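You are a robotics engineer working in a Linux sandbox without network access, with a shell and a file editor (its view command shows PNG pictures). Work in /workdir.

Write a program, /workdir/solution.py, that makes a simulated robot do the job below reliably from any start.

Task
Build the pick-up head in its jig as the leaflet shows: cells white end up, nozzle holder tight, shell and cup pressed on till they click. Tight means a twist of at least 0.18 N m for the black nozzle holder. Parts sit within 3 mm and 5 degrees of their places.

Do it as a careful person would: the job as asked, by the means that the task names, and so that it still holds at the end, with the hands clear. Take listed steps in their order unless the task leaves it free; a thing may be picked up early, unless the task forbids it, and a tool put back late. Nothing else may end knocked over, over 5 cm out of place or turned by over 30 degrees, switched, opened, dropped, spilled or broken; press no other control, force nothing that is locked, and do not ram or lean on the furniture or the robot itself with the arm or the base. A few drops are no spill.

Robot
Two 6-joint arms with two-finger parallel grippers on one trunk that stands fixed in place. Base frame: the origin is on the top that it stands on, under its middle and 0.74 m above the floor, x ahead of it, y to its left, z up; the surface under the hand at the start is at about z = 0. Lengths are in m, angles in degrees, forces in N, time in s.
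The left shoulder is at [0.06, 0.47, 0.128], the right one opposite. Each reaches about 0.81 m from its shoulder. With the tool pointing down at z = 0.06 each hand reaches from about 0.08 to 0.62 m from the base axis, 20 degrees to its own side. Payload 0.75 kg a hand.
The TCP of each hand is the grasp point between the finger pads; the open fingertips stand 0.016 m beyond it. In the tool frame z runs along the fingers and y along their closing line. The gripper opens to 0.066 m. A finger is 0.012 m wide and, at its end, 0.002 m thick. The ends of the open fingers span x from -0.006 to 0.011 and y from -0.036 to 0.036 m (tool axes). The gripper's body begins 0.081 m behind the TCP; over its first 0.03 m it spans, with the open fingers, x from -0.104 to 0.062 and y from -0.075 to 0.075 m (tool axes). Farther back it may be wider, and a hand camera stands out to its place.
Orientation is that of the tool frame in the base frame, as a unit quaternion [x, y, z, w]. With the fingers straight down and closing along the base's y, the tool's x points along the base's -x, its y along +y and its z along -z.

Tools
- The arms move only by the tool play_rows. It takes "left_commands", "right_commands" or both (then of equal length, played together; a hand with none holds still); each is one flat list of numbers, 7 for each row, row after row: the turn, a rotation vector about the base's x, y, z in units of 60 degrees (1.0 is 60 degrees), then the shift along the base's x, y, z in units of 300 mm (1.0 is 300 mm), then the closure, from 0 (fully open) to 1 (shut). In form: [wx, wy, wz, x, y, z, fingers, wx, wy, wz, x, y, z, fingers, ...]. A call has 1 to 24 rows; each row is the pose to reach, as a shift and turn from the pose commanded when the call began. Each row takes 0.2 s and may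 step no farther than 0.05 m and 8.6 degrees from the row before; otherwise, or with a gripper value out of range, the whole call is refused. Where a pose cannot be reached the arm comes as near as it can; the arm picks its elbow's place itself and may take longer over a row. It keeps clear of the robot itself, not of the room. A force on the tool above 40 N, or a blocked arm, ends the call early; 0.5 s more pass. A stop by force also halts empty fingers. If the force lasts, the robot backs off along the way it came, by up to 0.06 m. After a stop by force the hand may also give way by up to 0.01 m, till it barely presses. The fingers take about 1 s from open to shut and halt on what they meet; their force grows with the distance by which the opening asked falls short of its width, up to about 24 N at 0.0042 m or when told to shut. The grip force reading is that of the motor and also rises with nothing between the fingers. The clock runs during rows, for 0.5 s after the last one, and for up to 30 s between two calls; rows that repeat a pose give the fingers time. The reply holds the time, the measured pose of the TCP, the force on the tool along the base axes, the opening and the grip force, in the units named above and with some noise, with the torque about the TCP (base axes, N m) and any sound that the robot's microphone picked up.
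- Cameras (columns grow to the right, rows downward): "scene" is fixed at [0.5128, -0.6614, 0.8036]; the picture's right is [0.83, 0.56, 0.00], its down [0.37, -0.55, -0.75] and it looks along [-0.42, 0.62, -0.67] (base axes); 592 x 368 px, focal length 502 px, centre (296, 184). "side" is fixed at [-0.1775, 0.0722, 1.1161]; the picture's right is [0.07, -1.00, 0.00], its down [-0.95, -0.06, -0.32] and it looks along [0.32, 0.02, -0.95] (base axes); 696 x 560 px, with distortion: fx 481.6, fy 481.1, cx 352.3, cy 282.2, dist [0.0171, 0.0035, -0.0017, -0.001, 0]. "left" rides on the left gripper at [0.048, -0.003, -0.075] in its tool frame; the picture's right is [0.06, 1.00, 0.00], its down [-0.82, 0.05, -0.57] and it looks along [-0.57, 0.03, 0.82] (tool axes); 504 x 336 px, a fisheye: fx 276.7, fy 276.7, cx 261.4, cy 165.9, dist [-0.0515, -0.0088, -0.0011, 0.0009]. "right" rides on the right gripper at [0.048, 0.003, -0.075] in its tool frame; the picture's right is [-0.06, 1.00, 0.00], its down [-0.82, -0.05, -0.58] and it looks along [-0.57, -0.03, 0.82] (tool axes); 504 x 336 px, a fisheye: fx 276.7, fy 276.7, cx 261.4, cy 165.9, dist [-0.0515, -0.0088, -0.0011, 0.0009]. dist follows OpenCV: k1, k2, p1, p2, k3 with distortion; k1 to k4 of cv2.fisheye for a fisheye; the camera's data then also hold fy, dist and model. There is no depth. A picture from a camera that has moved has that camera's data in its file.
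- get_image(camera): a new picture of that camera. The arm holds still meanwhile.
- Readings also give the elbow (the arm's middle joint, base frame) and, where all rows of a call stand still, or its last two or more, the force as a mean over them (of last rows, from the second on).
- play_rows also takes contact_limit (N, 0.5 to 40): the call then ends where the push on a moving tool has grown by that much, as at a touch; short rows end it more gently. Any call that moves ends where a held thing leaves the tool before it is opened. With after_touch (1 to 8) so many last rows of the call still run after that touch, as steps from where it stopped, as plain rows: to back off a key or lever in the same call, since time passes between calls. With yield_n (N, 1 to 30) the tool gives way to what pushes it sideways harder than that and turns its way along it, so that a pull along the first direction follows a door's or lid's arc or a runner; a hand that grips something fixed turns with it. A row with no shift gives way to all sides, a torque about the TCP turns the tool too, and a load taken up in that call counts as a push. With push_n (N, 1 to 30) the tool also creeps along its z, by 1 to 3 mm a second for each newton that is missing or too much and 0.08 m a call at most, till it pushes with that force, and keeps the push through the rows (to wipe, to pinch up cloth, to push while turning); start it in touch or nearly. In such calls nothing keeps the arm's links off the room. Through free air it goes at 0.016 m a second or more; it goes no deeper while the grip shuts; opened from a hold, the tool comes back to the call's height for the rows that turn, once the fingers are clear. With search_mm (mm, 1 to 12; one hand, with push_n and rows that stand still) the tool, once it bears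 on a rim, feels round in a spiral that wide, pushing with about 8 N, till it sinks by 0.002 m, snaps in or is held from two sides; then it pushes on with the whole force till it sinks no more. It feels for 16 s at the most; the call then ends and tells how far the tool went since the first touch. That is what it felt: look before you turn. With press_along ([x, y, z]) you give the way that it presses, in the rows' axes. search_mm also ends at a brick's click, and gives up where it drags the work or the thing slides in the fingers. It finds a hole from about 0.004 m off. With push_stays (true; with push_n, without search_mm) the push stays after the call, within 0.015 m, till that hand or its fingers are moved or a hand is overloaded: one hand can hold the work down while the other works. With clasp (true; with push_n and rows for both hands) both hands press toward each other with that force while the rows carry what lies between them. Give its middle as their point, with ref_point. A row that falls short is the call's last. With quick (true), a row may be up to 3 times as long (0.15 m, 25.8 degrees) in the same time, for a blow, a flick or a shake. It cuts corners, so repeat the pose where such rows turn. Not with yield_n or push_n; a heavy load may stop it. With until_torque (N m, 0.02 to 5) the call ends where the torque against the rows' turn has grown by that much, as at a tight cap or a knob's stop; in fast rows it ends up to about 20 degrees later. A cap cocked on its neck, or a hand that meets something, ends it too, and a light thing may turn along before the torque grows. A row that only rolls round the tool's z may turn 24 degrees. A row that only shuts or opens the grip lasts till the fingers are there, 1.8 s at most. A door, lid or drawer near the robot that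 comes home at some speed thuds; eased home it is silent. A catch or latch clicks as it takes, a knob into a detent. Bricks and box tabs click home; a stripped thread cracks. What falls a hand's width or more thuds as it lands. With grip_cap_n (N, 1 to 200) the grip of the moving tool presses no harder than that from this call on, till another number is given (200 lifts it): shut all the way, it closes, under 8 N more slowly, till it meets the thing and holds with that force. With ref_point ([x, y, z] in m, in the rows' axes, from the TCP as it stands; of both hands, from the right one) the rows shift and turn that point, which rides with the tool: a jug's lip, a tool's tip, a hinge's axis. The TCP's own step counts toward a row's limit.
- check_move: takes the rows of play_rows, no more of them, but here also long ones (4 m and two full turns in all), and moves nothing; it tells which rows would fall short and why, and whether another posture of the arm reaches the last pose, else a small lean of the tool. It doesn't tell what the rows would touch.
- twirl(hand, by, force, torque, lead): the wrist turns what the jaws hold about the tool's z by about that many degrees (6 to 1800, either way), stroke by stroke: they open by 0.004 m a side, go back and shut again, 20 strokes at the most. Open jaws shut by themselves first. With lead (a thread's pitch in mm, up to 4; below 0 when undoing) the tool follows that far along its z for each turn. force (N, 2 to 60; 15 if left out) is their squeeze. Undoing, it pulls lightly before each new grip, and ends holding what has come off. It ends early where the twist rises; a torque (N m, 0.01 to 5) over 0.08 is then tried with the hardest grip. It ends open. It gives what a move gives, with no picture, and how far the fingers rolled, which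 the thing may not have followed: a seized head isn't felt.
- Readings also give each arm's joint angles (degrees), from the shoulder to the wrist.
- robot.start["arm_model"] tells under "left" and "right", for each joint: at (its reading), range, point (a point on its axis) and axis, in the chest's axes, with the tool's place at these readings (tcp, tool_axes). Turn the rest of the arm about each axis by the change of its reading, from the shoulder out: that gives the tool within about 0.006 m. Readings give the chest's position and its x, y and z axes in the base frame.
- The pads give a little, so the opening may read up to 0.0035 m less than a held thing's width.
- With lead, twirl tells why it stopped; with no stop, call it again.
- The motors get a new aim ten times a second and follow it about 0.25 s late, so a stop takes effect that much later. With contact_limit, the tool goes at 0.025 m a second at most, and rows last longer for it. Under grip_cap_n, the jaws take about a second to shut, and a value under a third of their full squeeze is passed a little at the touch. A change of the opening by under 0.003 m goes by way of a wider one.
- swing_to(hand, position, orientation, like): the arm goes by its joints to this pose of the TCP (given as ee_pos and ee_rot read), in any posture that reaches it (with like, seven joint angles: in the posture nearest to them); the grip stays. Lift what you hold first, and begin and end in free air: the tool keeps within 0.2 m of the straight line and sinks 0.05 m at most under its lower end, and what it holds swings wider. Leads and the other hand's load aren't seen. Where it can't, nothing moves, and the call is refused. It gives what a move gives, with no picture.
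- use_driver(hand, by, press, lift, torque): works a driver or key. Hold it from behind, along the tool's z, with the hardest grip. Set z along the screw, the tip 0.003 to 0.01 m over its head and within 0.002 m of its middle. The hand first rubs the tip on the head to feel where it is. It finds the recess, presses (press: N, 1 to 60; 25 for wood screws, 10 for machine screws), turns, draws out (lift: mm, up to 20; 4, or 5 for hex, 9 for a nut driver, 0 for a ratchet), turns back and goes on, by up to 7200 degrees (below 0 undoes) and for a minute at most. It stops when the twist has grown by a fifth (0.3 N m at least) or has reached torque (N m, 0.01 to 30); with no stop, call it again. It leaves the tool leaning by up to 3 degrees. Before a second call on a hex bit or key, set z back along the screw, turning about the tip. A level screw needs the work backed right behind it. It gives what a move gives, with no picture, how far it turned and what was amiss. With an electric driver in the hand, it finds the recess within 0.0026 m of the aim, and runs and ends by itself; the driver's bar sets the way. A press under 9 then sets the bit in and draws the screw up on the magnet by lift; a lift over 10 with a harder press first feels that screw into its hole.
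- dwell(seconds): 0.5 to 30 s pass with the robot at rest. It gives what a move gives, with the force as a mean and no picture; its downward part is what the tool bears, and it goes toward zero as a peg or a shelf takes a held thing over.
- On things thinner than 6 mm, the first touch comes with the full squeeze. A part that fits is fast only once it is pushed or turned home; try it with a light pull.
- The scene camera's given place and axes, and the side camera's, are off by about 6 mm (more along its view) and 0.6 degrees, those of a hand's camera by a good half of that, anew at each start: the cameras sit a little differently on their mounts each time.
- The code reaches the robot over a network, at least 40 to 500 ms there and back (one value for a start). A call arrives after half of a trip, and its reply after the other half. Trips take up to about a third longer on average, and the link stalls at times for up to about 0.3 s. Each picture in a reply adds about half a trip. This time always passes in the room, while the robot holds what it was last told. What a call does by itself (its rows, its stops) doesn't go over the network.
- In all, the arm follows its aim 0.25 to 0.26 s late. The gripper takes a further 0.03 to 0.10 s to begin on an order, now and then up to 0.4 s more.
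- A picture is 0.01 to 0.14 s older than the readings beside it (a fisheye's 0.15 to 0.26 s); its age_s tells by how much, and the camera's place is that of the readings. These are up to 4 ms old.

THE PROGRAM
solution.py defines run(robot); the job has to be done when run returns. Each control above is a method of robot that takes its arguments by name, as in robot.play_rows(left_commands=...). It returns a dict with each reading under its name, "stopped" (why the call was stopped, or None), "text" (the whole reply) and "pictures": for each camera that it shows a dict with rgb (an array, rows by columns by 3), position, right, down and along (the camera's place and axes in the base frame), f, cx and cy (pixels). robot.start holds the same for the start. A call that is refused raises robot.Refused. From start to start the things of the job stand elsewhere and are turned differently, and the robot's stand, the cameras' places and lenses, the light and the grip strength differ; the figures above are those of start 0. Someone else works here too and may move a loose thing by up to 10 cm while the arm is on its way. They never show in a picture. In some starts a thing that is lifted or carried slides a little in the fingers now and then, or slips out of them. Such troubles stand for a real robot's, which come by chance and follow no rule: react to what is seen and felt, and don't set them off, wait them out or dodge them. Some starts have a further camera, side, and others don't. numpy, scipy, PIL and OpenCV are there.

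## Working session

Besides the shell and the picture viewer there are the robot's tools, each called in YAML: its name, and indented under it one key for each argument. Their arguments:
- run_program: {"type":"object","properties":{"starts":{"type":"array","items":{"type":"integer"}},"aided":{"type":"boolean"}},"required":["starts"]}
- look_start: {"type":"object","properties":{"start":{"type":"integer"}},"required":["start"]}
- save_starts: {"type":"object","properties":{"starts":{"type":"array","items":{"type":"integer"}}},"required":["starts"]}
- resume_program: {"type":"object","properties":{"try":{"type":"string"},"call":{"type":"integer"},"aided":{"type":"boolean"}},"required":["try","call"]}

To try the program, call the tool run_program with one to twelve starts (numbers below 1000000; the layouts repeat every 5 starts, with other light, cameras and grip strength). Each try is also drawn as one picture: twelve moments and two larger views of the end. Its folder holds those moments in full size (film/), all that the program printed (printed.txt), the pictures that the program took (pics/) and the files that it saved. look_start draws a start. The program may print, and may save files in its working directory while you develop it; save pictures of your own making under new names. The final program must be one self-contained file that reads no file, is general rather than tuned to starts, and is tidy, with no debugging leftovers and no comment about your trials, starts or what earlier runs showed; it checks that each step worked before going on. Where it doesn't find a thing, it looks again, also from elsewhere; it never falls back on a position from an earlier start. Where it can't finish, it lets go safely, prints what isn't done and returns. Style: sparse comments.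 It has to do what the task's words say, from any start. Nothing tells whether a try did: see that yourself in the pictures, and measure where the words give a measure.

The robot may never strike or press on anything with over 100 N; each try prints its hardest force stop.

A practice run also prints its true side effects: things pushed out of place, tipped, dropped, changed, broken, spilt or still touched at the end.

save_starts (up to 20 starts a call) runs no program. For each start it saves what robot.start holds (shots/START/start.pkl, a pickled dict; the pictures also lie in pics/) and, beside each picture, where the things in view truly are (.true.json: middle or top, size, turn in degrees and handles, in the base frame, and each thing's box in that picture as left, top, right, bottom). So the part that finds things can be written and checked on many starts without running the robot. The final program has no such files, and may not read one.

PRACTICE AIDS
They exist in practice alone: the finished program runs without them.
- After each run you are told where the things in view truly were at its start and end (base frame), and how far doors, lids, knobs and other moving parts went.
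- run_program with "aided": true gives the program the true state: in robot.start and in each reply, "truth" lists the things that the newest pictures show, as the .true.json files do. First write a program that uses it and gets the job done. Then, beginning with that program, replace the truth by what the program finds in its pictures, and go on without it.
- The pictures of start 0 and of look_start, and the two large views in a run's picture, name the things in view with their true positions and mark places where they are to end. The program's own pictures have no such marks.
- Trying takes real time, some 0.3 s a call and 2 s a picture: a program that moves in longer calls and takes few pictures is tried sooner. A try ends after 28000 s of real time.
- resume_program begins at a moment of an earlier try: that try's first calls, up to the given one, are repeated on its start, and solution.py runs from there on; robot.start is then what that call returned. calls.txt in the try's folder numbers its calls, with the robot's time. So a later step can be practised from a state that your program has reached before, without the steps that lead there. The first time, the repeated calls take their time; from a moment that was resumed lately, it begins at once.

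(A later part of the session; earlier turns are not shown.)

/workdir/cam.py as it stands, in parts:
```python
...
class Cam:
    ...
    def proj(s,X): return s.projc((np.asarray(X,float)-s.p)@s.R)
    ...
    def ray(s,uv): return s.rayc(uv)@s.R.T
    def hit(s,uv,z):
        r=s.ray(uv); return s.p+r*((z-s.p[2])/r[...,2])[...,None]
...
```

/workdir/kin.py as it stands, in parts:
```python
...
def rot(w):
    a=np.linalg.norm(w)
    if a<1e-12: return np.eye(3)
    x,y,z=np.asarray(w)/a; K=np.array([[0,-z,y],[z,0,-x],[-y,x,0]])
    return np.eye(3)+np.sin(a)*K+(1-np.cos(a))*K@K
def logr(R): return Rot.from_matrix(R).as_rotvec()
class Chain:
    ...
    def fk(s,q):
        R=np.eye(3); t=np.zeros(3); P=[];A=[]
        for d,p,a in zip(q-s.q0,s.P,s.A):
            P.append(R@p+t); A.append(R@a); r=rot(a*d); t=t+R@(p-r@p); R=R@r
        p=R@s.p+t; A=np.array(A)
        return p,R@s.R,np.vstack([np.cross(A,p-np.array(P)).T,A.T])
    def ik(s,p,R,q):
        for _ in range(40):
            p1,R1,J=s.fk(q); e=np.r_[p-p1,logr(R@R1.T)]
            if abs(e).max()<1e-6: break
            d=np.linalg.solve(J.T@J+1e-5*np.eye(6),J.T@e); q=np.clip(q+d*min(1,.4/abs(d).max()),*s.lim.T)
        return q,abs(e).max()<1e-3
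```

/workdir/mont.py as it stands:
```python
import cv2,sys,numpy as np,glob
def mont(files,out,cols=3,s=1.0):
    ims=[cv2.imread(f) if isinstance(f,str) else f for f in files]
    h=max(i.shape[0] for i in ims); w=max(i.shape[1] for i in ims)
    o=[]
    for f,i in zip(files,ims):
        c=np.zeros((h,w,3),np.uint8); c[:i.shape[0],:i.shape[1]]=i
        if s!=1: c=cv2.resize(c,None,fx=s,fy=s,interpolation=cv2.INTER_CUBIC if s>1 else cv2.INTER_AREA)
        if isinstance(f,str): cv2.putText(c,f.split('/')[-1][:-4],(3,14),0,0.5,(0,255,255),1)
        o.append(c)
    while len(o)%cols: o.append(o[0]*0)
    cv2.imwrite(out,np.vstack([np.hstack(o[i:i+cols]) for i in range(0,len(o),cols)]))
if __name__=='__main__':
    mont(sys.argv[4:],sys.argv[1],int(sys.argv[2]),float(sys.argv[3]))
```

View /workdir/v/a.png

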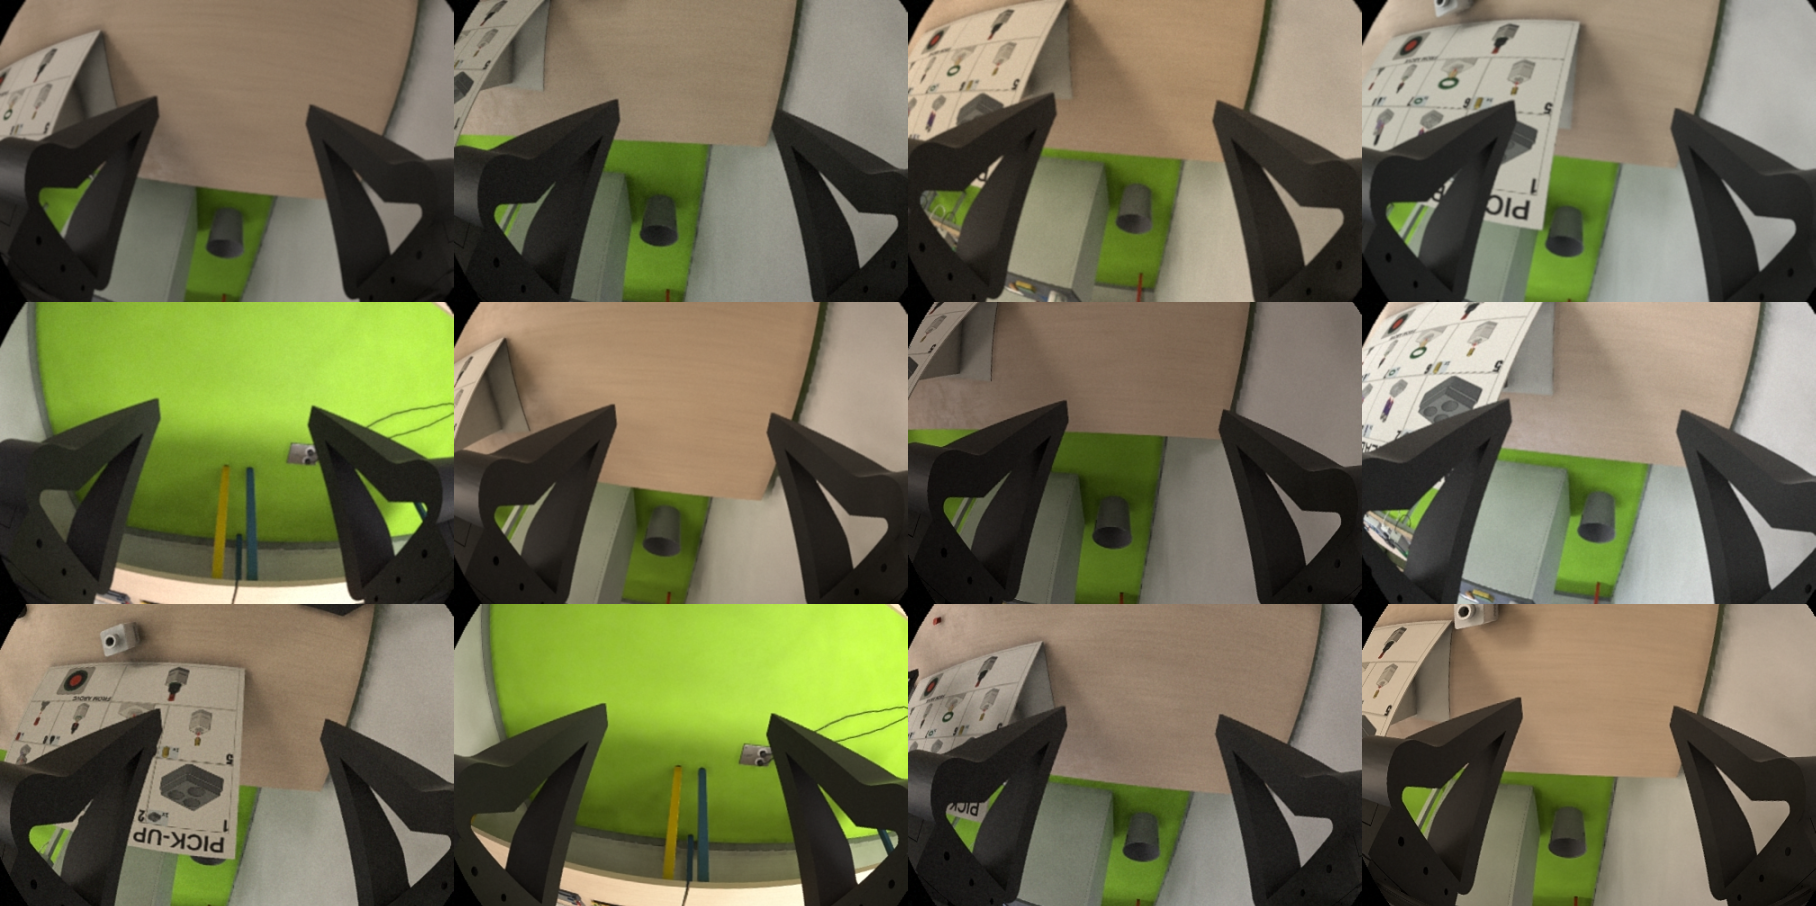

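```bash
cd /workdir; (cat kin.py; cat <<'E'
import pickle
LOG=[];SYS=[]
def down(yaw, tilt=0, roll=0):
    return (Rot.from_euler('z',yaw,degrees=True)*Rot.from_euler('x',roll,degrees=True)*Rot.from_euler('y',180-tilt,degrees=True)).as_matrix()
class A:
    def __init__(s,robot,hand):
        s.r=robot; s.h=hand; s.last=robot.start; s.g=0; s.C=Chain(robot.start,hand); s.cp,s.cR,_=s.C.fk(s.C.q0); s.qc=s.C.q0
    def q(s): return np.radians(s.last[s.h+'_joint angles'])[s.C.use]
    def go(s,p,R,hold=1,n=None,**k):
        d=np.array(p)-s.cp; w=np.degrees(logr(R@s.cR.T))
        n=n or int(max(np.linalg.norm(d)/0.035,np.linalg.norm(w)/8))+1
        if n>22:
            s.go(s.cp+d/2,rot(np.radians(w/2))@s.cR,0); return s.go(p,R,hold)
        rows=[]
        for i in list(range(1,n+1))+[n]*hold: rows+=list(w/60*i/n)+list(d/0.3*i/n)+[s.g]
        s.last=s.r.play_rows(**{s.h+'_commands':[float(x) for x in rows]},**k)
        s.cp,s.cR=np.array(p),R; s.qc,ok=s.C.ik(s.cp,s.cR,s.q())
        SYS.append(dict(h=s.h,qc=s.qc,cp=s.cp,cR=s.cR,read={k:v for k,v in s.last.items() if k not in('pictures','truth')}))
        if 'chest' not in s.last['text'].split('\n')[-1] or s.last['stopped']: print(s.last['stopped'],s.last['text'].split('\n')[-1])
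    def goq(s,q,**k):
        p,R,_=s.C.fk(q); s.go(p,R,**k)
    def pic(s,c=None):
        r=s.r.get_image(camera=c or s.h); LOG.append(dict(pic=r['pictures'][c or s.h],cam=c or s.h,truth=r.get('truth'),read={k:v for k,v in s.last.items() if k not in('pictures','truth')})); return r
def run(robot):
    L=A(robot,'left'); Rt=A(robot,'right')
    L.go([0.22,0.22,0.25],down(-60)); L.go([0.15,0.12,0.10],down(-60))
    q0=L.qc.copy()
    for j in range(6):
        for d in [2,2,2,2.3,2.6,2.2,1.8,1.4,1,0,-2,-2,-2,-2.3,-1.9,-1.5,-1,0]:
            q=q0.copy(); q[j]+=np.radians(d); L.goq(q,hold=1)
            if abs(d)==2 and SYS[-1]['qc'][j].round(4)!=SYS[-2]['qc'][j].round(4): L.pic()
    L.go([0.15,0.3,0.15],down(-90)); L.go([0.2,0.33,0.05],down(-120))
    for g in(0,.25,.5,.7,.85,1,0):
        L.g=g; L.go(L.cp,L.cR,hold=5); L.pic()
    L.go([0.15,0.3,0.15],down(-90))
    def views(a,p,yaws,z,tilt=0):
        for y in yaws:
            R=down(y,tilt); t=np.array([p[0],p[1],z])+R[:,0]*[1,1,0]*0.02
            if a.C.ik(t,R,a.q())[1]: a.go(t,R); a.pic()
    views(L,(.164,.212),(-130,-90,-45,0),.125)
    views(L,(.164,.212),(-60,),.115,20)
    views(L,(.03,.2),(-140,-90,-45,0,30),.105)
    views(L,(.04,.15),(-90,-45,0),.095)
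    L.go([0.15,0.1,0.12],down(-60))
    views(L,(.171,-.023),(-120,-70,-20),.06)
    L.go([0.2,0.2,0.2],down(-60));L.go([0.2,0.3,0.25],down(-30))
    Rt.go([0.39,-0.47,0.3],down(0));Rt.go([0.2,-0.35,0.3],down(30));Rt.go([0.2,-0.25,0.15],down(60))
    views(Rt,(.211,-.146),(20,60,100,140),.06)
    views(Rt,(.211,-.146),(80,),.05,20)
    Rt.go([0.17,-0.16,0.11],down(80))
    views(Rt,(.117,-.131),(140,100,60,20),.1)
    views(Rt,(.117,-.16),(80,),.06,15)
    Rt.go([0.15,-0.16,0.12],down(80))
    views(Rt,(.171,-.023),(30,70,110),.07)
    Rt.go([0.2,-0.2,0.1],down(120));Rt.go([0.2,-0.27,0.05],down(130))
    for g in(0,.25,.5,.7,.85,1,0):
        Rt.g=g; Rt.go(Rt.cp,Rt.cR,hold=5); Rt.pic()
    pickle.dump(LOG,open('log.pkl','wb')); pickle.dump(SYS,open('sys.pkl','wb'))
E
) > solution.py
```

```text
(no output)
```

run_program:
  starts: [0]

```text
start 0: the program ran to its end; ended at 257 s after 221 calls; force stops 0; side effects: none; picture: runs/005_start0/film.png
truly, at the start (base frame, m): purple cell middle [0.015, 0.256, 0.029], turned 103.0 degrees; purple cell middle [0.026, 0.212, 0.029], turned 103.0 degrees; small air pump middle [0.036, 0.168, 0.03], turned 103.0 degrees; yellow filter middle [0.046, 0.124, 0.016], turned 103.0 degrees; green seal ring middle [0.171, -0.023, 0.015], turned 82.0 degrees; white shell middle [0.164, 0.212, 0.035], turned -95.0 degrees; black nozzle holder middle [0.117, -0.131, 0.026], turned 128.0 degrees; red suction cup middle [0.211, -0.146, 0.009], turned 115.0 degrees; leaflet middle [0.439, -0.53, 0.133], turned -90.0 degrees; white sample box right lid wing middle [0.201, -0.499, 0.002], turned to 0.0 degrees (shut 90.0, open 0.0); white sample box right back ear middle [0.212, -0.6, 0.002], turned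 to 0.0 degrees (shut 90.0, open 0.0); white sample box right side middle [0.212, -0.702, 0.002], turned to -0.0 degrees (shut 90.0, open 0.0); white sample box lid middle [0.1, -0.502, 0.002], turned to -0.0 degrees (shut 90.0, open 0.0); white sample box lid flap middle [0.1, -0.41, 0.002], turned to 0.0 degrees (shut 90.0, open 0.0); white sample box back wall middle [0.1, -0.599, 0.002], turned to -0.0 degrees (shut 90.0, open 0.0); grey end plate middle [0.14, 0.09, 0.018], turned -90.0 degrees
truly, at the end (base frame, m): purple cell middle [0.015, 0.256, 0.029], turned 103.0 degrees; purple cell middle [0.026, 0.212, 0.029], turned 103.0 degrees; small air pump middle [0.036, 0.168, 0.03], turned 103.0 degrees; yellow filter middle [0.046, 0.124, 0.016], turned 103.0 degrees; green seal ring middle [0.171, -0.023, 0.015], turned 82.0 degrees; white shell middle [0.252, 0.197, 0.035], turned -98.0 degrees; black nozzle holder middle [0.117, -0.131, 0.026], turned 128.0 degrees; red suction cup middle [0.211, -0.146, 0.009], turned 115.0 degrees; white sample box lid flap middle [0.1, -0.41, 0.002], turned to 0.0 degrees (shut 90.0, open 0.0); white sample box right lid wing middle [0.201, -0.499, 0.002], turned to 0.0 degrees (shut 90.0, open 0.0); seal rest middle [0.171, -0.023, 0.008], turned -98.0 degrees; white sample box lid middle [0.1, -0.502, 0.002], turned to -0.0 degrees (shut 90.0, open 0.0); parts block middle [0.031, 0.19, 0.007], turned -77.0 degrees; leaflet middle [0.425, -0.046, 0.133], turned -83.0 degrees; grey end plate middle [0.14, 0.09, 0.018], turned -90.0 degrees; white sample box right back ear middle [0.212, -0.6, 0.002], turned to 0.0 degrees (shut 90.0, open 0.0)
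truly, parts that move: white sample box right lid wing turns from 90 (shut) to 0 (open) degrees: 0 at the start, 0 to 0 on the way, 0 at the end; white sample box right back ear turns from 90 (shut) to 0 (open) degrees: 0 at the start, 0 to 0 on the way, 0 at the end; white sample box right side turns from 90 (shut) to 0 (open) degrees: -0 at the start, -0 to -0 on the way, -0 at the end; white sample box lid turns from 90 (shut) to 0 (open) degrees: -0 at the start, -0 to -0 on the way, -0 at the end; white sample box lid flap turns from 90 (shut) to 0 (open) degrees: 0 at the start, 0 to 0 on the way, 0 at the end; white sample box back wall turns from 90 (shut) to 0 (open) degrees: -0 at the start, -0 to -0 on the way, -0 at the end
```

```bash
cd /workdir; python3 -c "
import pickle,numpy as np
from mont import mont
L=pickle.load(open('runs/005_start0/log.pkl','rb')); print(len(L))
mont([l['pic']['rgb'][:,:,::-1] for l in L[10:]],'v/a.png',7,.55)
S=pickle.load(open('runs/005_start0/sys.pkl','rb'))
np.set_printoptions(suppress=True,linewidth=200)
q0=S[1]['qc']
for i,s in enumerate(S[2:110]):
    j=i//18; q=np.array(s['read']['left_joint angles'])[[0,1,3,4,5,6]]
    if i%18==0: print('joint',j, 'all err',np.round(q-np.degrees(s['qc']),2))
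    print(f'{np.degrees(s[\"qc\"]-q0)[j]:.1f}:{q[j]-np.degrees(s[\"qc\"][j]):.2f}',end=' ' if i%18<17 else '\n')
print([s['read']['t'] for s in S[2:8]])
print([(l['cam'],l['read'][l['cam']+'_opening'],l['read'][l['cam']+'_grip_force']) for l in L[12:19]])
"
```

```text
55
joint 0 all err [-0.38 -0.13  0.34  0.09 -0.66 -0.12]
2.0:-0.38 2.0:-0.38 2.0:-0.38 2.3:-0.18 2.6:-0.08 2.2:-0.08 1.8:0.12 1.4:-0.18 1.0:0.02 0.0:-0.18 -2.0:-0.08 -2.0:-0.08 -2.0:-0.08 -2.3:0.02 -1.9:-0.38 -1.5:-0.08 -1.0:-0.28 0.0:-0.28
joint 1 all err [-0.28 -0.63  0.44  0.09 -0.36 -0.12]
2.0:-0.63 2.0:-0.63 2.0:-0.63 2.3:-0.63 2.6:-0.73 2.2:-0.33 1.8:0.07 1.4:0.47 1.0:0.87 -0.0:0.77 -2.0:1.07 -2.0:1.07 -2.0:1.07 -2.3:0.97 -1.9:0.47 -1.5:0.07 -1.0:-0.43 -0.0:-0.73
joint 2 all err [-0.18 -0.73  0.44  0.09 -0.06 -0.12]
2.0:0.44 2.0:0.54 2.0:0.54 2.3:0.44 2.6:0.44 2.2:0.84 1.8:1.14 1.4:1.44 1.0:1.24 0.0:1.04 -2.0:1.14 -2.0:1.14 -2.0:1.04 -2.3:1.14 -1.9:0.64 -1.5:0.34 -1.0:-0.06 0.0:0.44
joint 3 all err [-0.18 -0.43  0.44 -0.01 -0.26 -0.22]
2.0:-0.01 2.0:-0.01 2.0:-0.01 2.3:-0.31 2.6:0.09 2.2:0.39 1.8:-0.01 1.4:0.39 1.0:0.09 0.0:0.29 -2.0:0.29 -2.0:0.29 -2.0:0.29 -2.3:0.39 -1.9:0.09 -1.5:-0.21 -1.0:-0.01 0.0:-0.21
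joint 4 all err [-0.08 -0.23  0.44 -0.01 -0.56 -0.12]
2.0:-0.56 2.0:-0.56 2.0:-0.56 2.3:-0.26 2.6:-0.56 2.2:-0.16 1.8:0.14 1.4:0.04 1.0:-0.06 -0.0:-0.06 -2.0:0.14 -2.0:0.14 -2.0:0.04 -2.3:-0.16 -1.9:-0.56 -1.5:-0.16 -1.0:-0.46 -0.0:-0.56
joint 5 all err [-0.08 -0.13  0.44  0.09 -0.46 -0.32]
2.0:-0.32 2.0:-0.32 2.0:-0.32 2.3:-0.62 2.6:-0.32 2.2:0.08 1.8:-0.02 1.4:-0.12 1.0:-0.42 0.0:-0.32 -2.0:-0.12 -2.0:-0.12 -2.0:-0.12 -2.3:-0.22 -1.9:-0.42 -1.5:-0.82 -1.0:-0.02 -0.0:-0.32
[5.6, 7.0, 8.1, 9.2, 10.5, 11.6]
[('left', 0.066, 0.1), ('left', 0.05, 0.0), ('left', 0.033, 0.1), ('left', 0.02, 0.2), ('left', 0.01, 0.0), ('left', 0.0, 18.7), ('left', 0.0658, 0.2)]
```

View /workdir/v/a.png

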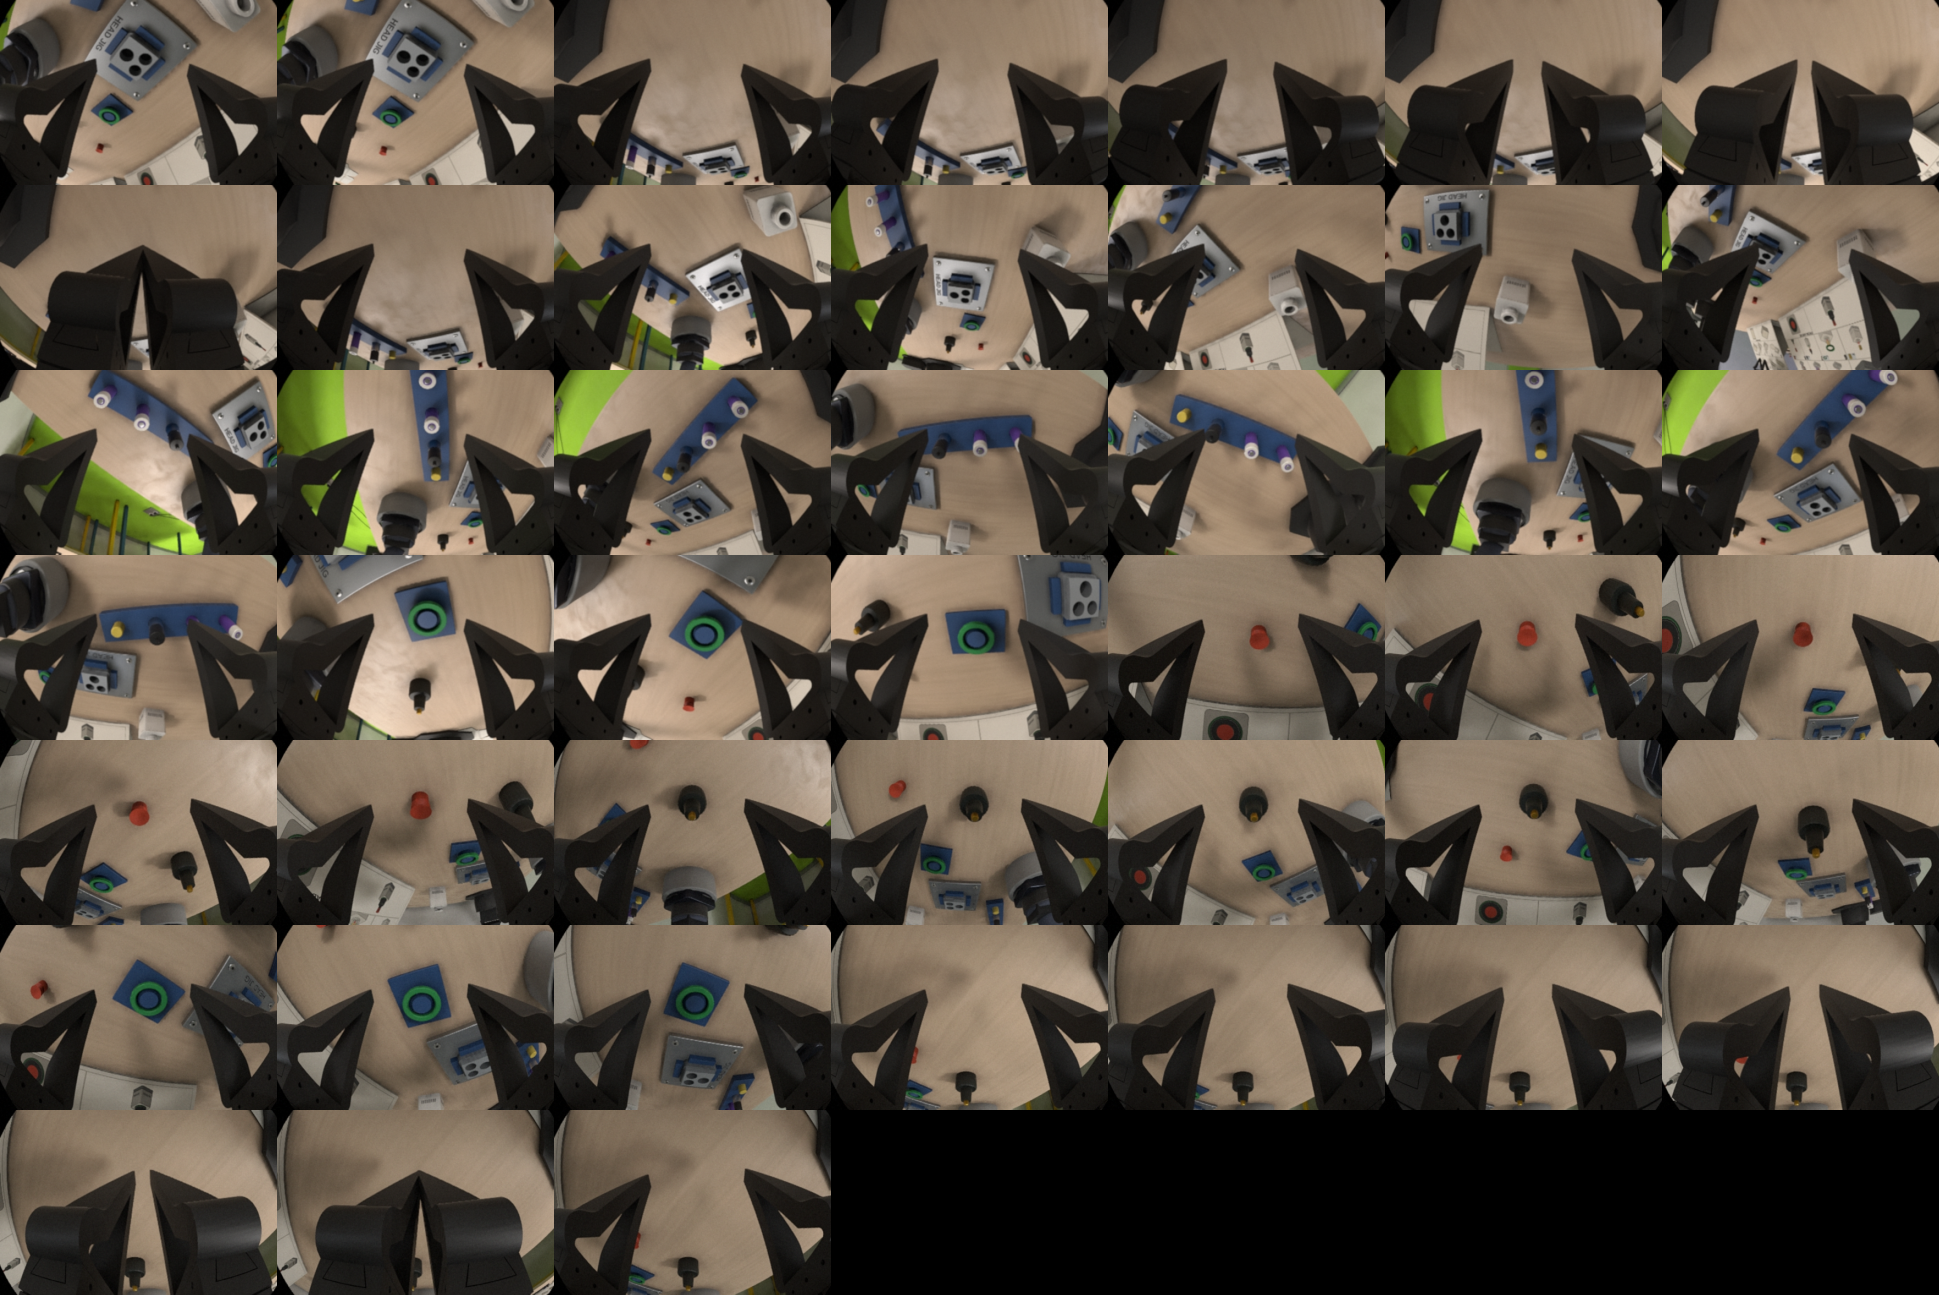

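```bash
cd /workdir; python3 -c "
import pickle,numpy as np,cv2
from mont import mont
L=pickle.load(open('runs/005_start0/log.pkl','rb'))[10:]
def c(i,x,y,w=100,s=4.5,g=.7):
    im=L[i]['pic']['rgb'][max(0,y-w//2):y+w//2,x-w//2:x+w//2,::-1]
    im=(255*(im/255.)**g).astype(np.uint8)
    return cv2.resize(im,None,fx=s,fy=s,interpolation=cv2.INTER_CUBIC)
mont([c(29,260,118),c(25,275,150),c(34,272,160),c(31,252,118),c(17,290,130),c(21,250,130),c(12,232,205),c(9,395,55),c(22,270,110),c(6,252,150),c(7,260,150),c(2,170,140)],'v/a.png',4)
"
```

```text
(no output)
```

View /workdir/v/a.png

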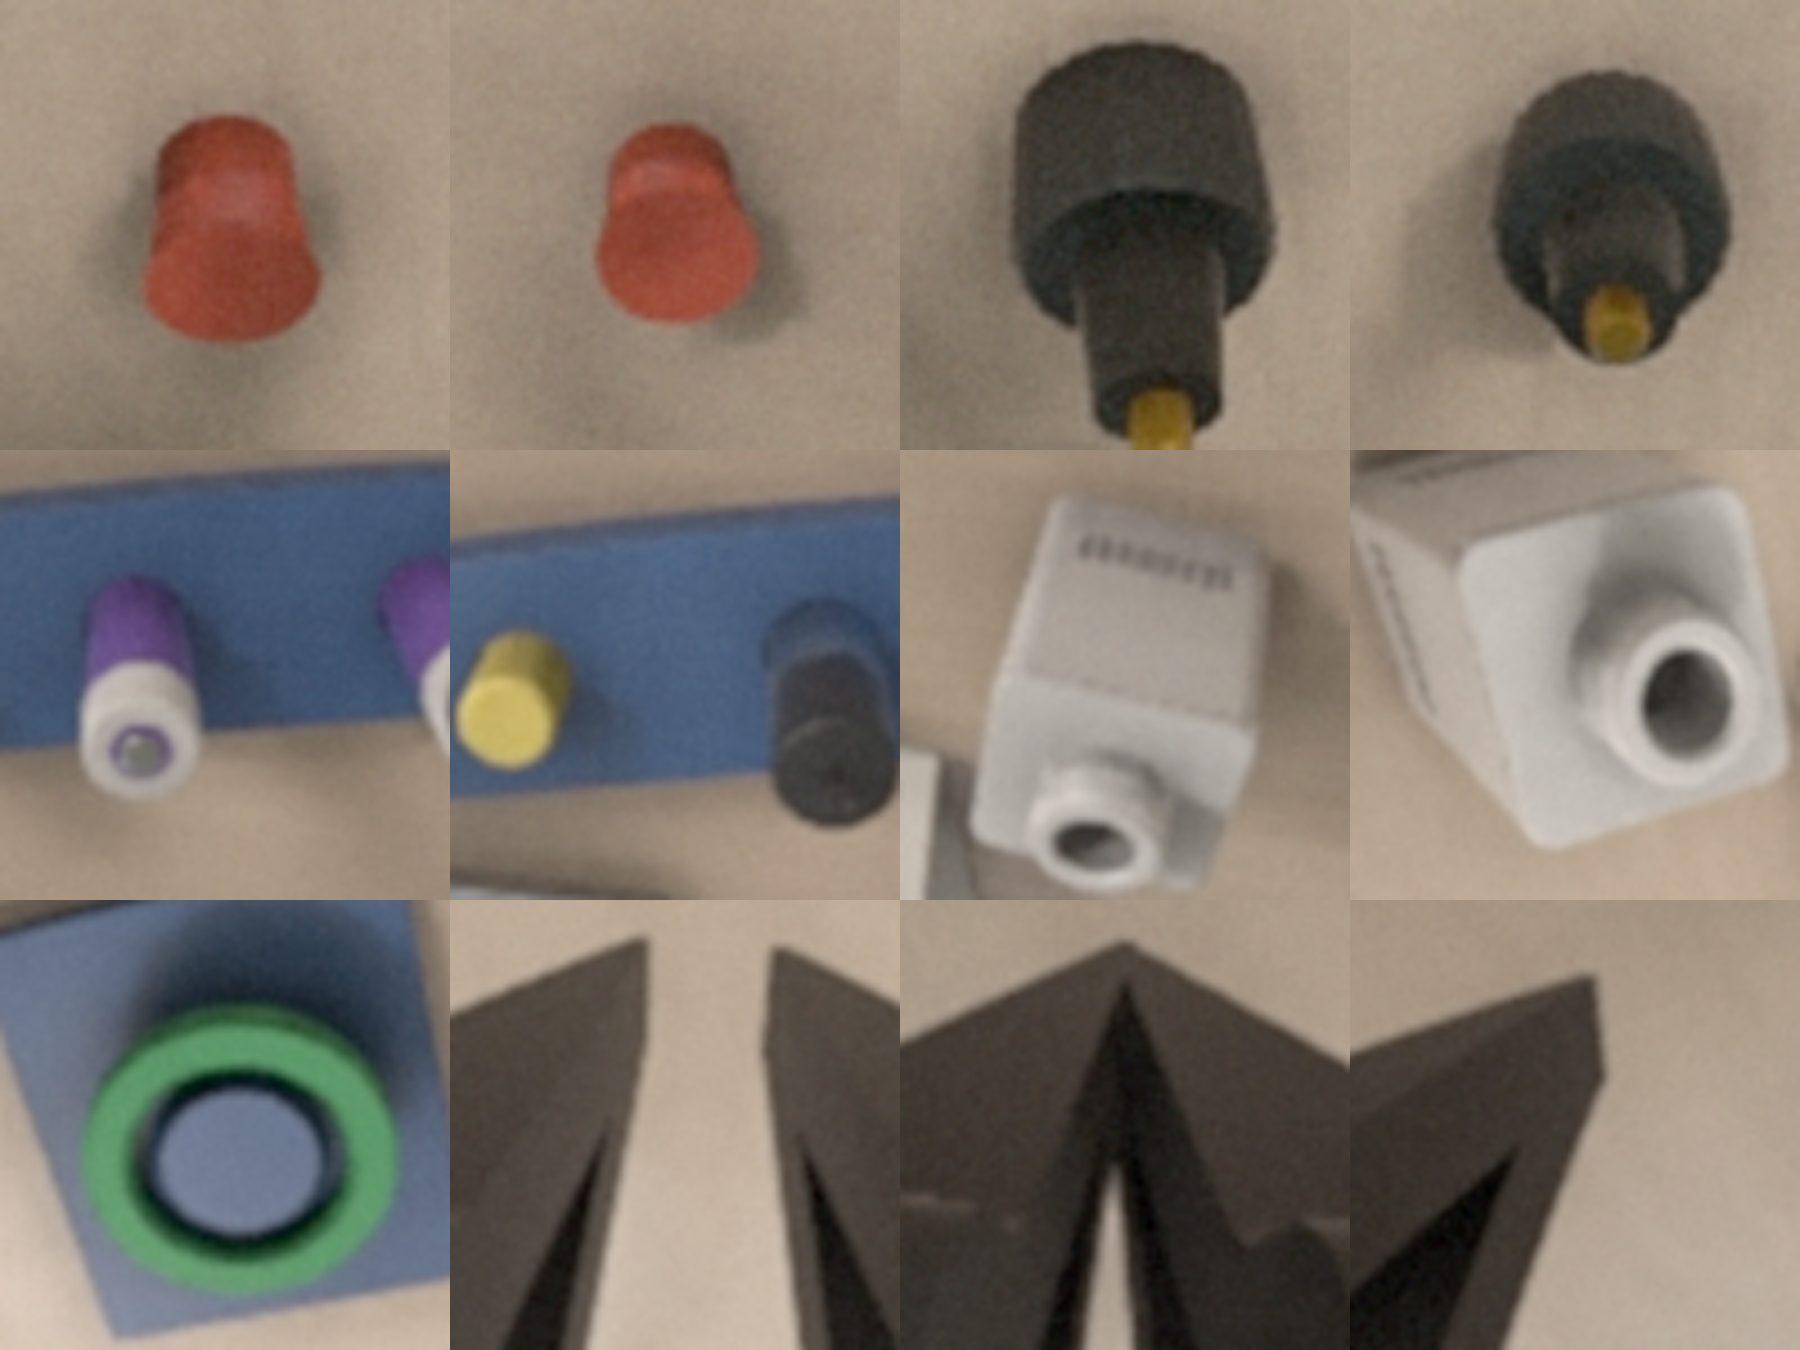

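```bash
cd /workdir; cat > fing.py <<'E'
from cam import *; import pickle
from mont import mont
L=pickle.load(open('runs/005_start0/log.pkl','rb'))[10:]
o=[]
for i in (2,4,6,38,40,42):
    im=(255*(L[i]['pic']['rgb'][:,:,::-1]/255.)**.6).astype(np.uint8); im=cv2.resize(im,None,fx=1.8,fy=1.8,interpolation=cv2.INTER_CUBIC)
    for x in range(0,504,50): cv2.line(im,(int(x*1.8),0),(int(x*1.8),700),(0,255,255),1); cv2.putText(im,str(x),(int(x*1.8)+2,12),0,.4,(0,0,255))
    for x in range(0,336,50): cv2.line(im,(0,int(x*1.8)),(1000,int(x*1.8)),(0,255,255),1); cv2.putText(im,str(x),(2,int(x*1.8)-2),0,.4,(0,0,255))
    o.append(im); print(L[i]['read'][L[i]['cam']+'_opening'])
mont(o[:4],'v/a.png',2)
E
python3 fing.py
```

```text
0.066
0.033
0.01
0.066
0.033
0.01
```

View /workdir/v/a.png

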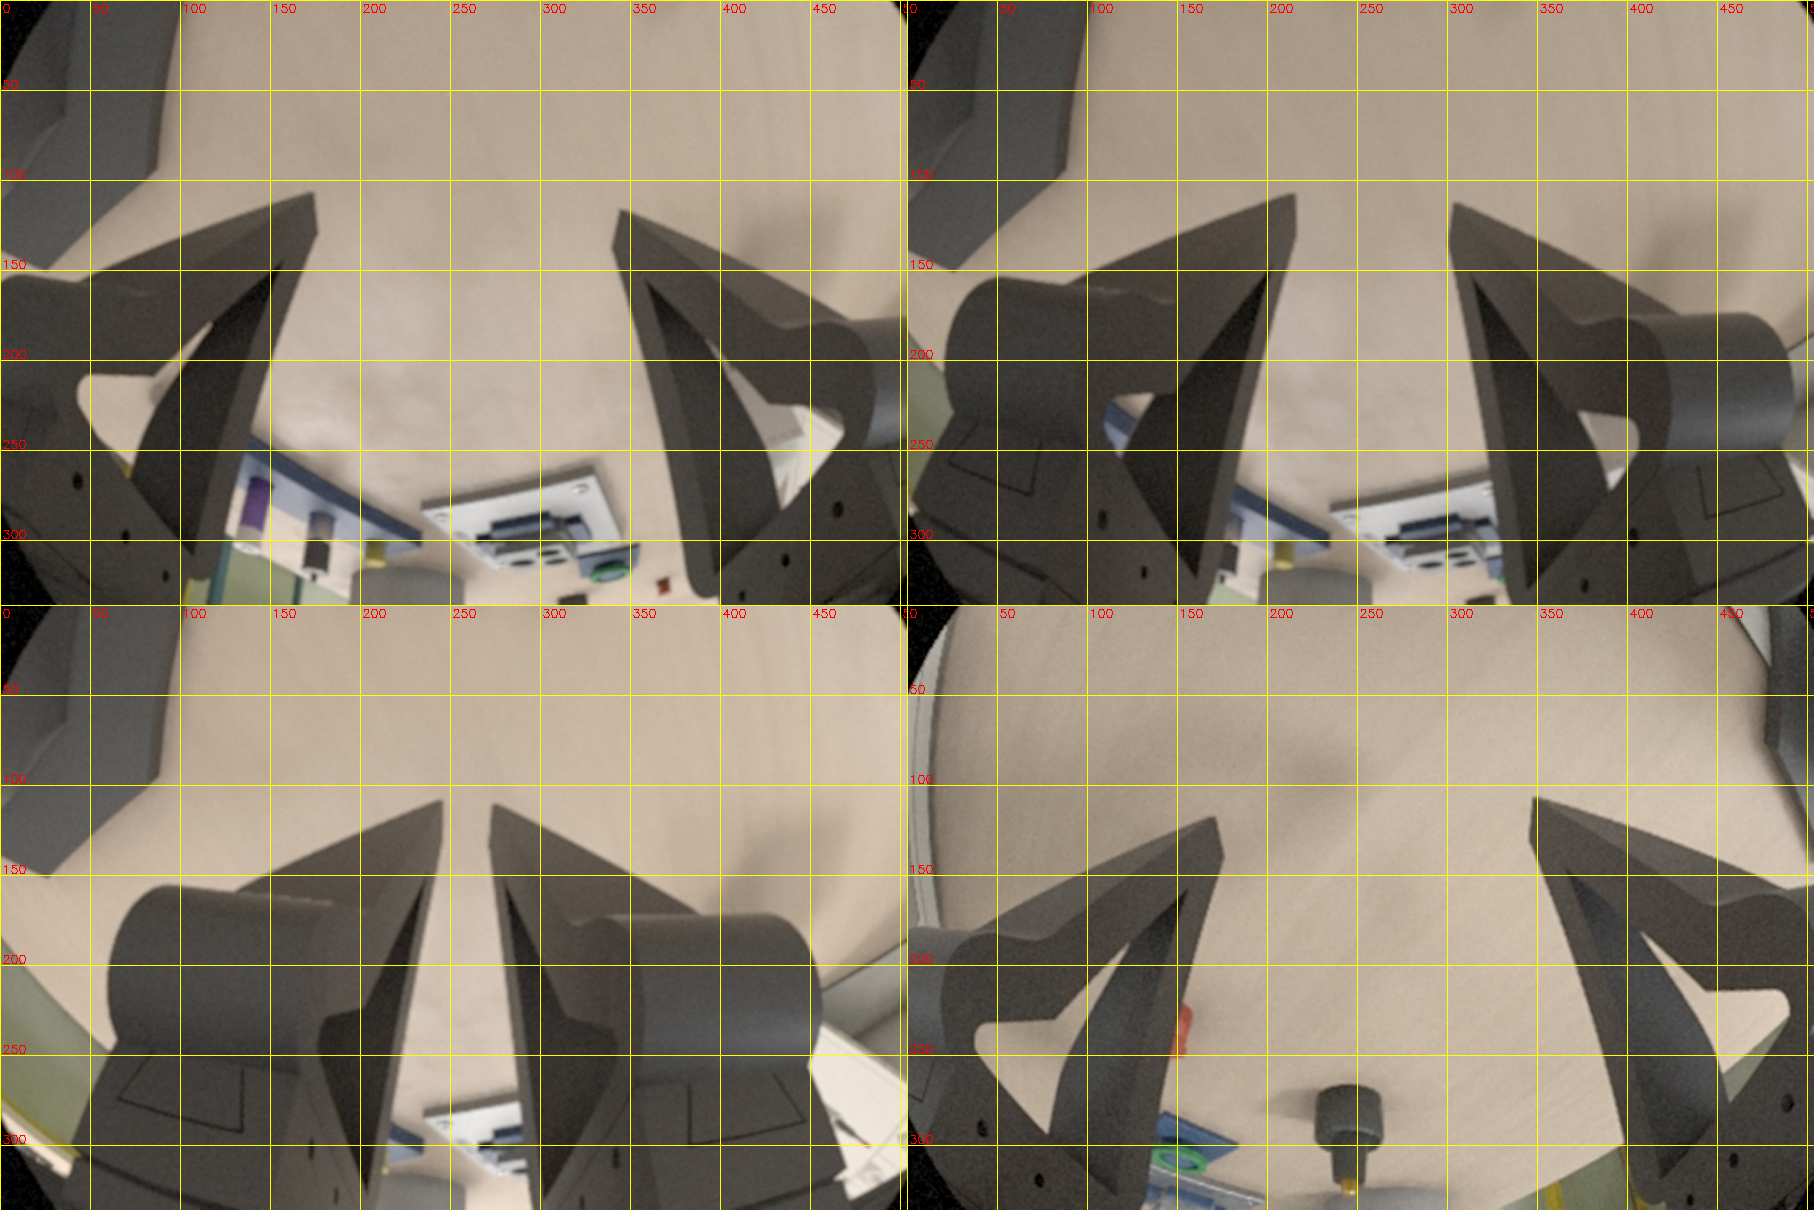

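```bash
cd /workdir; cat > fing.py <<'E'
from cam import *; import pickle
from mont import mont
from scipy.optimize import least_squares
from scipy.ndimage import map_coordinates, gaussian_filter
np.set_printoptions(suppress=True,precision=2,linewidth=200)
L=pickle.load(open('runs/005_start0/log.pkl','rb'))[10:]
V=[]
def add(pic,rd,h,key):
    c=Cam(pic); R=Rot.from_quat(rd[h+'_ee_rot']).as_matrix(); c.R=R.T@c.R; c.p0=np.array([.048,-.003 if h=='left' else .003,-.075]); c.R0=c.R.copy()
    c.o=rd[h+'_opening']; c.key=key; c.im=gaussian_filter(c.rgb.mean(2),.7); V.append(c)
for i in (2,3,4,5,6,38,39,40,41,42): add(L[i]['pic'],L[i]['read'],L[i]['cam'],int(i>20))
for s in range(1,20):
    st=pickle.load(open(f'shots/{s}/start.pkl','rb'))
    for k,h in enumerate(('left','right')): add(st['pictures'][h],st,h,2*s+k)
def pts(g,o):
    A=g[0:3];C=g[3:6];B=np.r_[g[6:8],-30];D=np.r_[g[8:10],-40]; X=[];T=[]
    for s in(-1,1):
        for a,b,t in((B,A,np.linspace(.3,.95,14)),(A,C,np.linspace(.2,.8,6)),(C,D,np.linspace(.04,.7,16))):
            X.append((a+(b-a)*t[:,None]+[0,o*500,0])*[1,s,1]); T.append(np.tile((b-a)*[1,s,1]*s,(len(t),1)))
    return np.vstack(X)/1e3,np.vstack(T)/1e3
def setc(c,x): c.p=c.p0+x[:3]/1e3; c.R=Rot.from_rotvec(np.radians(x[3:])).as_matrix()@c.R0
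def meas(c,g,w):
    X,T=pts(g,c.o); uv=c.proj(X); t=c.proj(X+T*1e-3)-uv; t/=np.linalg.norm(t,axis=1)[:,None]; m=np.stack([-t[:,1],t[:,0]],1)
    s=np.arange(-w-1,w+1.01,.25); Q=uv[:,None]+s[None,:,None]*m[:,None]; I=map_coordinates(c.im,[Q[...,1],Q[...,0]],order=1)
    r=(I[:,4:]-I[:,:-4])*(I[:,:-4]<110); s=s[2:-2]; i=r.argmax(1).clip(1,r.shape[1]-2); j=np.arange(len(i)); a,b,d=r[j,i-1],r[j,i],r[j,i+1]
    off=s[i]+(.125*(a-d)/np.minimum(a-2*b+d,-1e-6)).clip(-.25,.25); return uv+off[:,None]*m,m*(b>8)[:,None]
def tri(us):
    A=np.zeros((3,3));b=np.zeros(3)
    for c,u in us:
        c.p=c.p0;r=c.ray(np.array(u,float));M=np.eye(3)-np.outer(r,r);A+=M;b+=M@(c.p0+[0,c.o/2,0])
    return np.linalg.solve(A,b)*1e3*[1,-1,1]
print('A',tri([(V[0],(174,106.5)),(V[4],(245,108))]),'C',tri([(V[0],(177,129)),(V[4],(246,132))]),'D',tri([(V[0],(117,318)),(V[4],(210,330))]))
print('sh',tri([(V[2],(50,154)),(V[4],(92,156))]),tri([(V[2],(21,205)),(V[4],(59,208))]),tri([(V[2],(85,158)),(V[4],(128,159))]))
g=np.array([7,0,16,-3,0,16,14,16,-10,2.]); xs=np.zeros((40,6))
import sys
c=V[0]
# seed B and D from picture 0
for k,u,z in((6,(45,156),-.03),(8,(135,250),-.04)):
    c.p=c.p0; h=c.hit(np.array(u,float),z); g[k:k+2]=h[0]*1e3,-h[1]*1e3-33
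for w in(12,8,5,3,2,2):
    for c in V: setc(c,xs[c.key])
    M=[meas(c,g,w) for c in V]
    def f(v):
        o=[]; x=v[10:].reshape(-1,6)
        for c,(q,m) in zip(V,M): setc(c,x[c.key]); o.append(((c.proj(pts(v[:10],c.o)[0])-q)*m).sum(1))
        return np.r_[np.concatenate(o),(x/[20,20,20,1,1,1]).ravel()]
    S=np.zeros((72*len(V)+240,250));S[:-240,:10]=1;S[-240:,10:]=np.eye(240)
    for i,c in enumerate(V): S[72*i:72*i+72,10+6*c.key:16+6*c.key]=1
    r=least_squares(f,np.r_[g,xs.ravel()],jac_sparsity=S,loss='cauchy',f_scale=w/5,max_nfev=25,x_scale='jac'); g=r.x[:10]; xs=r.x[10:].reshape(-1,6); print(g,np.median(abs(r.fun)))
print(xs[:6]); print(xs.mean(0),xs.std(0), np.median(xs,0)); print(xs[:,:3].min(0),xs[:,:3].max(0))
o=[]
for c in (V[0],V[4],V[7],V[15]):
    setc(c,xs[c.key]); im=cv2.resize(c.rgb[80:280,40:480,::-1],None,fx=2,fy=2)
    for p in c.proj(pts(g,c.o)[0]): cv2.circle(im,tuple(np.round((p-[40,80])*2+.5).astype(int)),1,(0,0,255),-1)
    o.append(im)
mont(o,'v/a.png',2)
E
python3 fing.py
```

```text
A [ 6.3   1.72 21.79] C [-3.29  0.95 20.65] D [-25.06   7.46 -49.98]
sh [ 24.24  26.08 -40.71] [ 20.82  28.72 -51.59] [ 18.36  23.14 -32.95]
[ 7.61  0.12 17.07 -2.98  0.31 14.07 16.09 25.   -3.82 -3.56] 0.46736652068470774
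[ 7.54  0.27 17.14 -2.87  0.35 15.23 16.32 24.09 -4.6  -3.2 ] 0.325946205108535
[ 7.67  0.32 16.77 -2.9   0.39 16.02 16.42 23.77 -5.23 -2.94] 0.2749163242584435
[ 7.71  0.33 16.62 -2.9   0.4  16.26 16.5  23.38 -5.59 -2.79] 0.24092686693714563
[ 7.75  0.29 16.48 -2.91  0.4  16.41 16.57 23.14 -5.97 -2.63] 0.21013152081811354
[ 7.77  0.23 16.38 -2.94  0.4  16.41 16.66 22.8  -6.25 -2.53] 0.20318085251654025
[[ 1.06  0.49 -4.23 -0.36 -0.1  -0.22]
 [-0.35  0.07 -0.89 -0.24 -0.48 -0.04]
 [ 0.57 -0.96 -0.47  0.96 -0.05  0.63]
 [-1.25  0.85  3.13 -1.28 -0.39 -0.68]
 [-1.87  2.32  1.04 -0.92 -0.9  -0.28]
 [-3.52  0.48  6.2  -0.79 -1.46 -0.2 ]]
[-1.04  0.13 -0.56 -0.16 -0.47 -0.05] [1.96 0.89 3.91 0.54 0.55 0.45] [-1.01  0.01 -0.9  -0.17 -0.47 -0.06]
[-6.45 -2.48 -8.82] [3.1  2.32 8.84]
```

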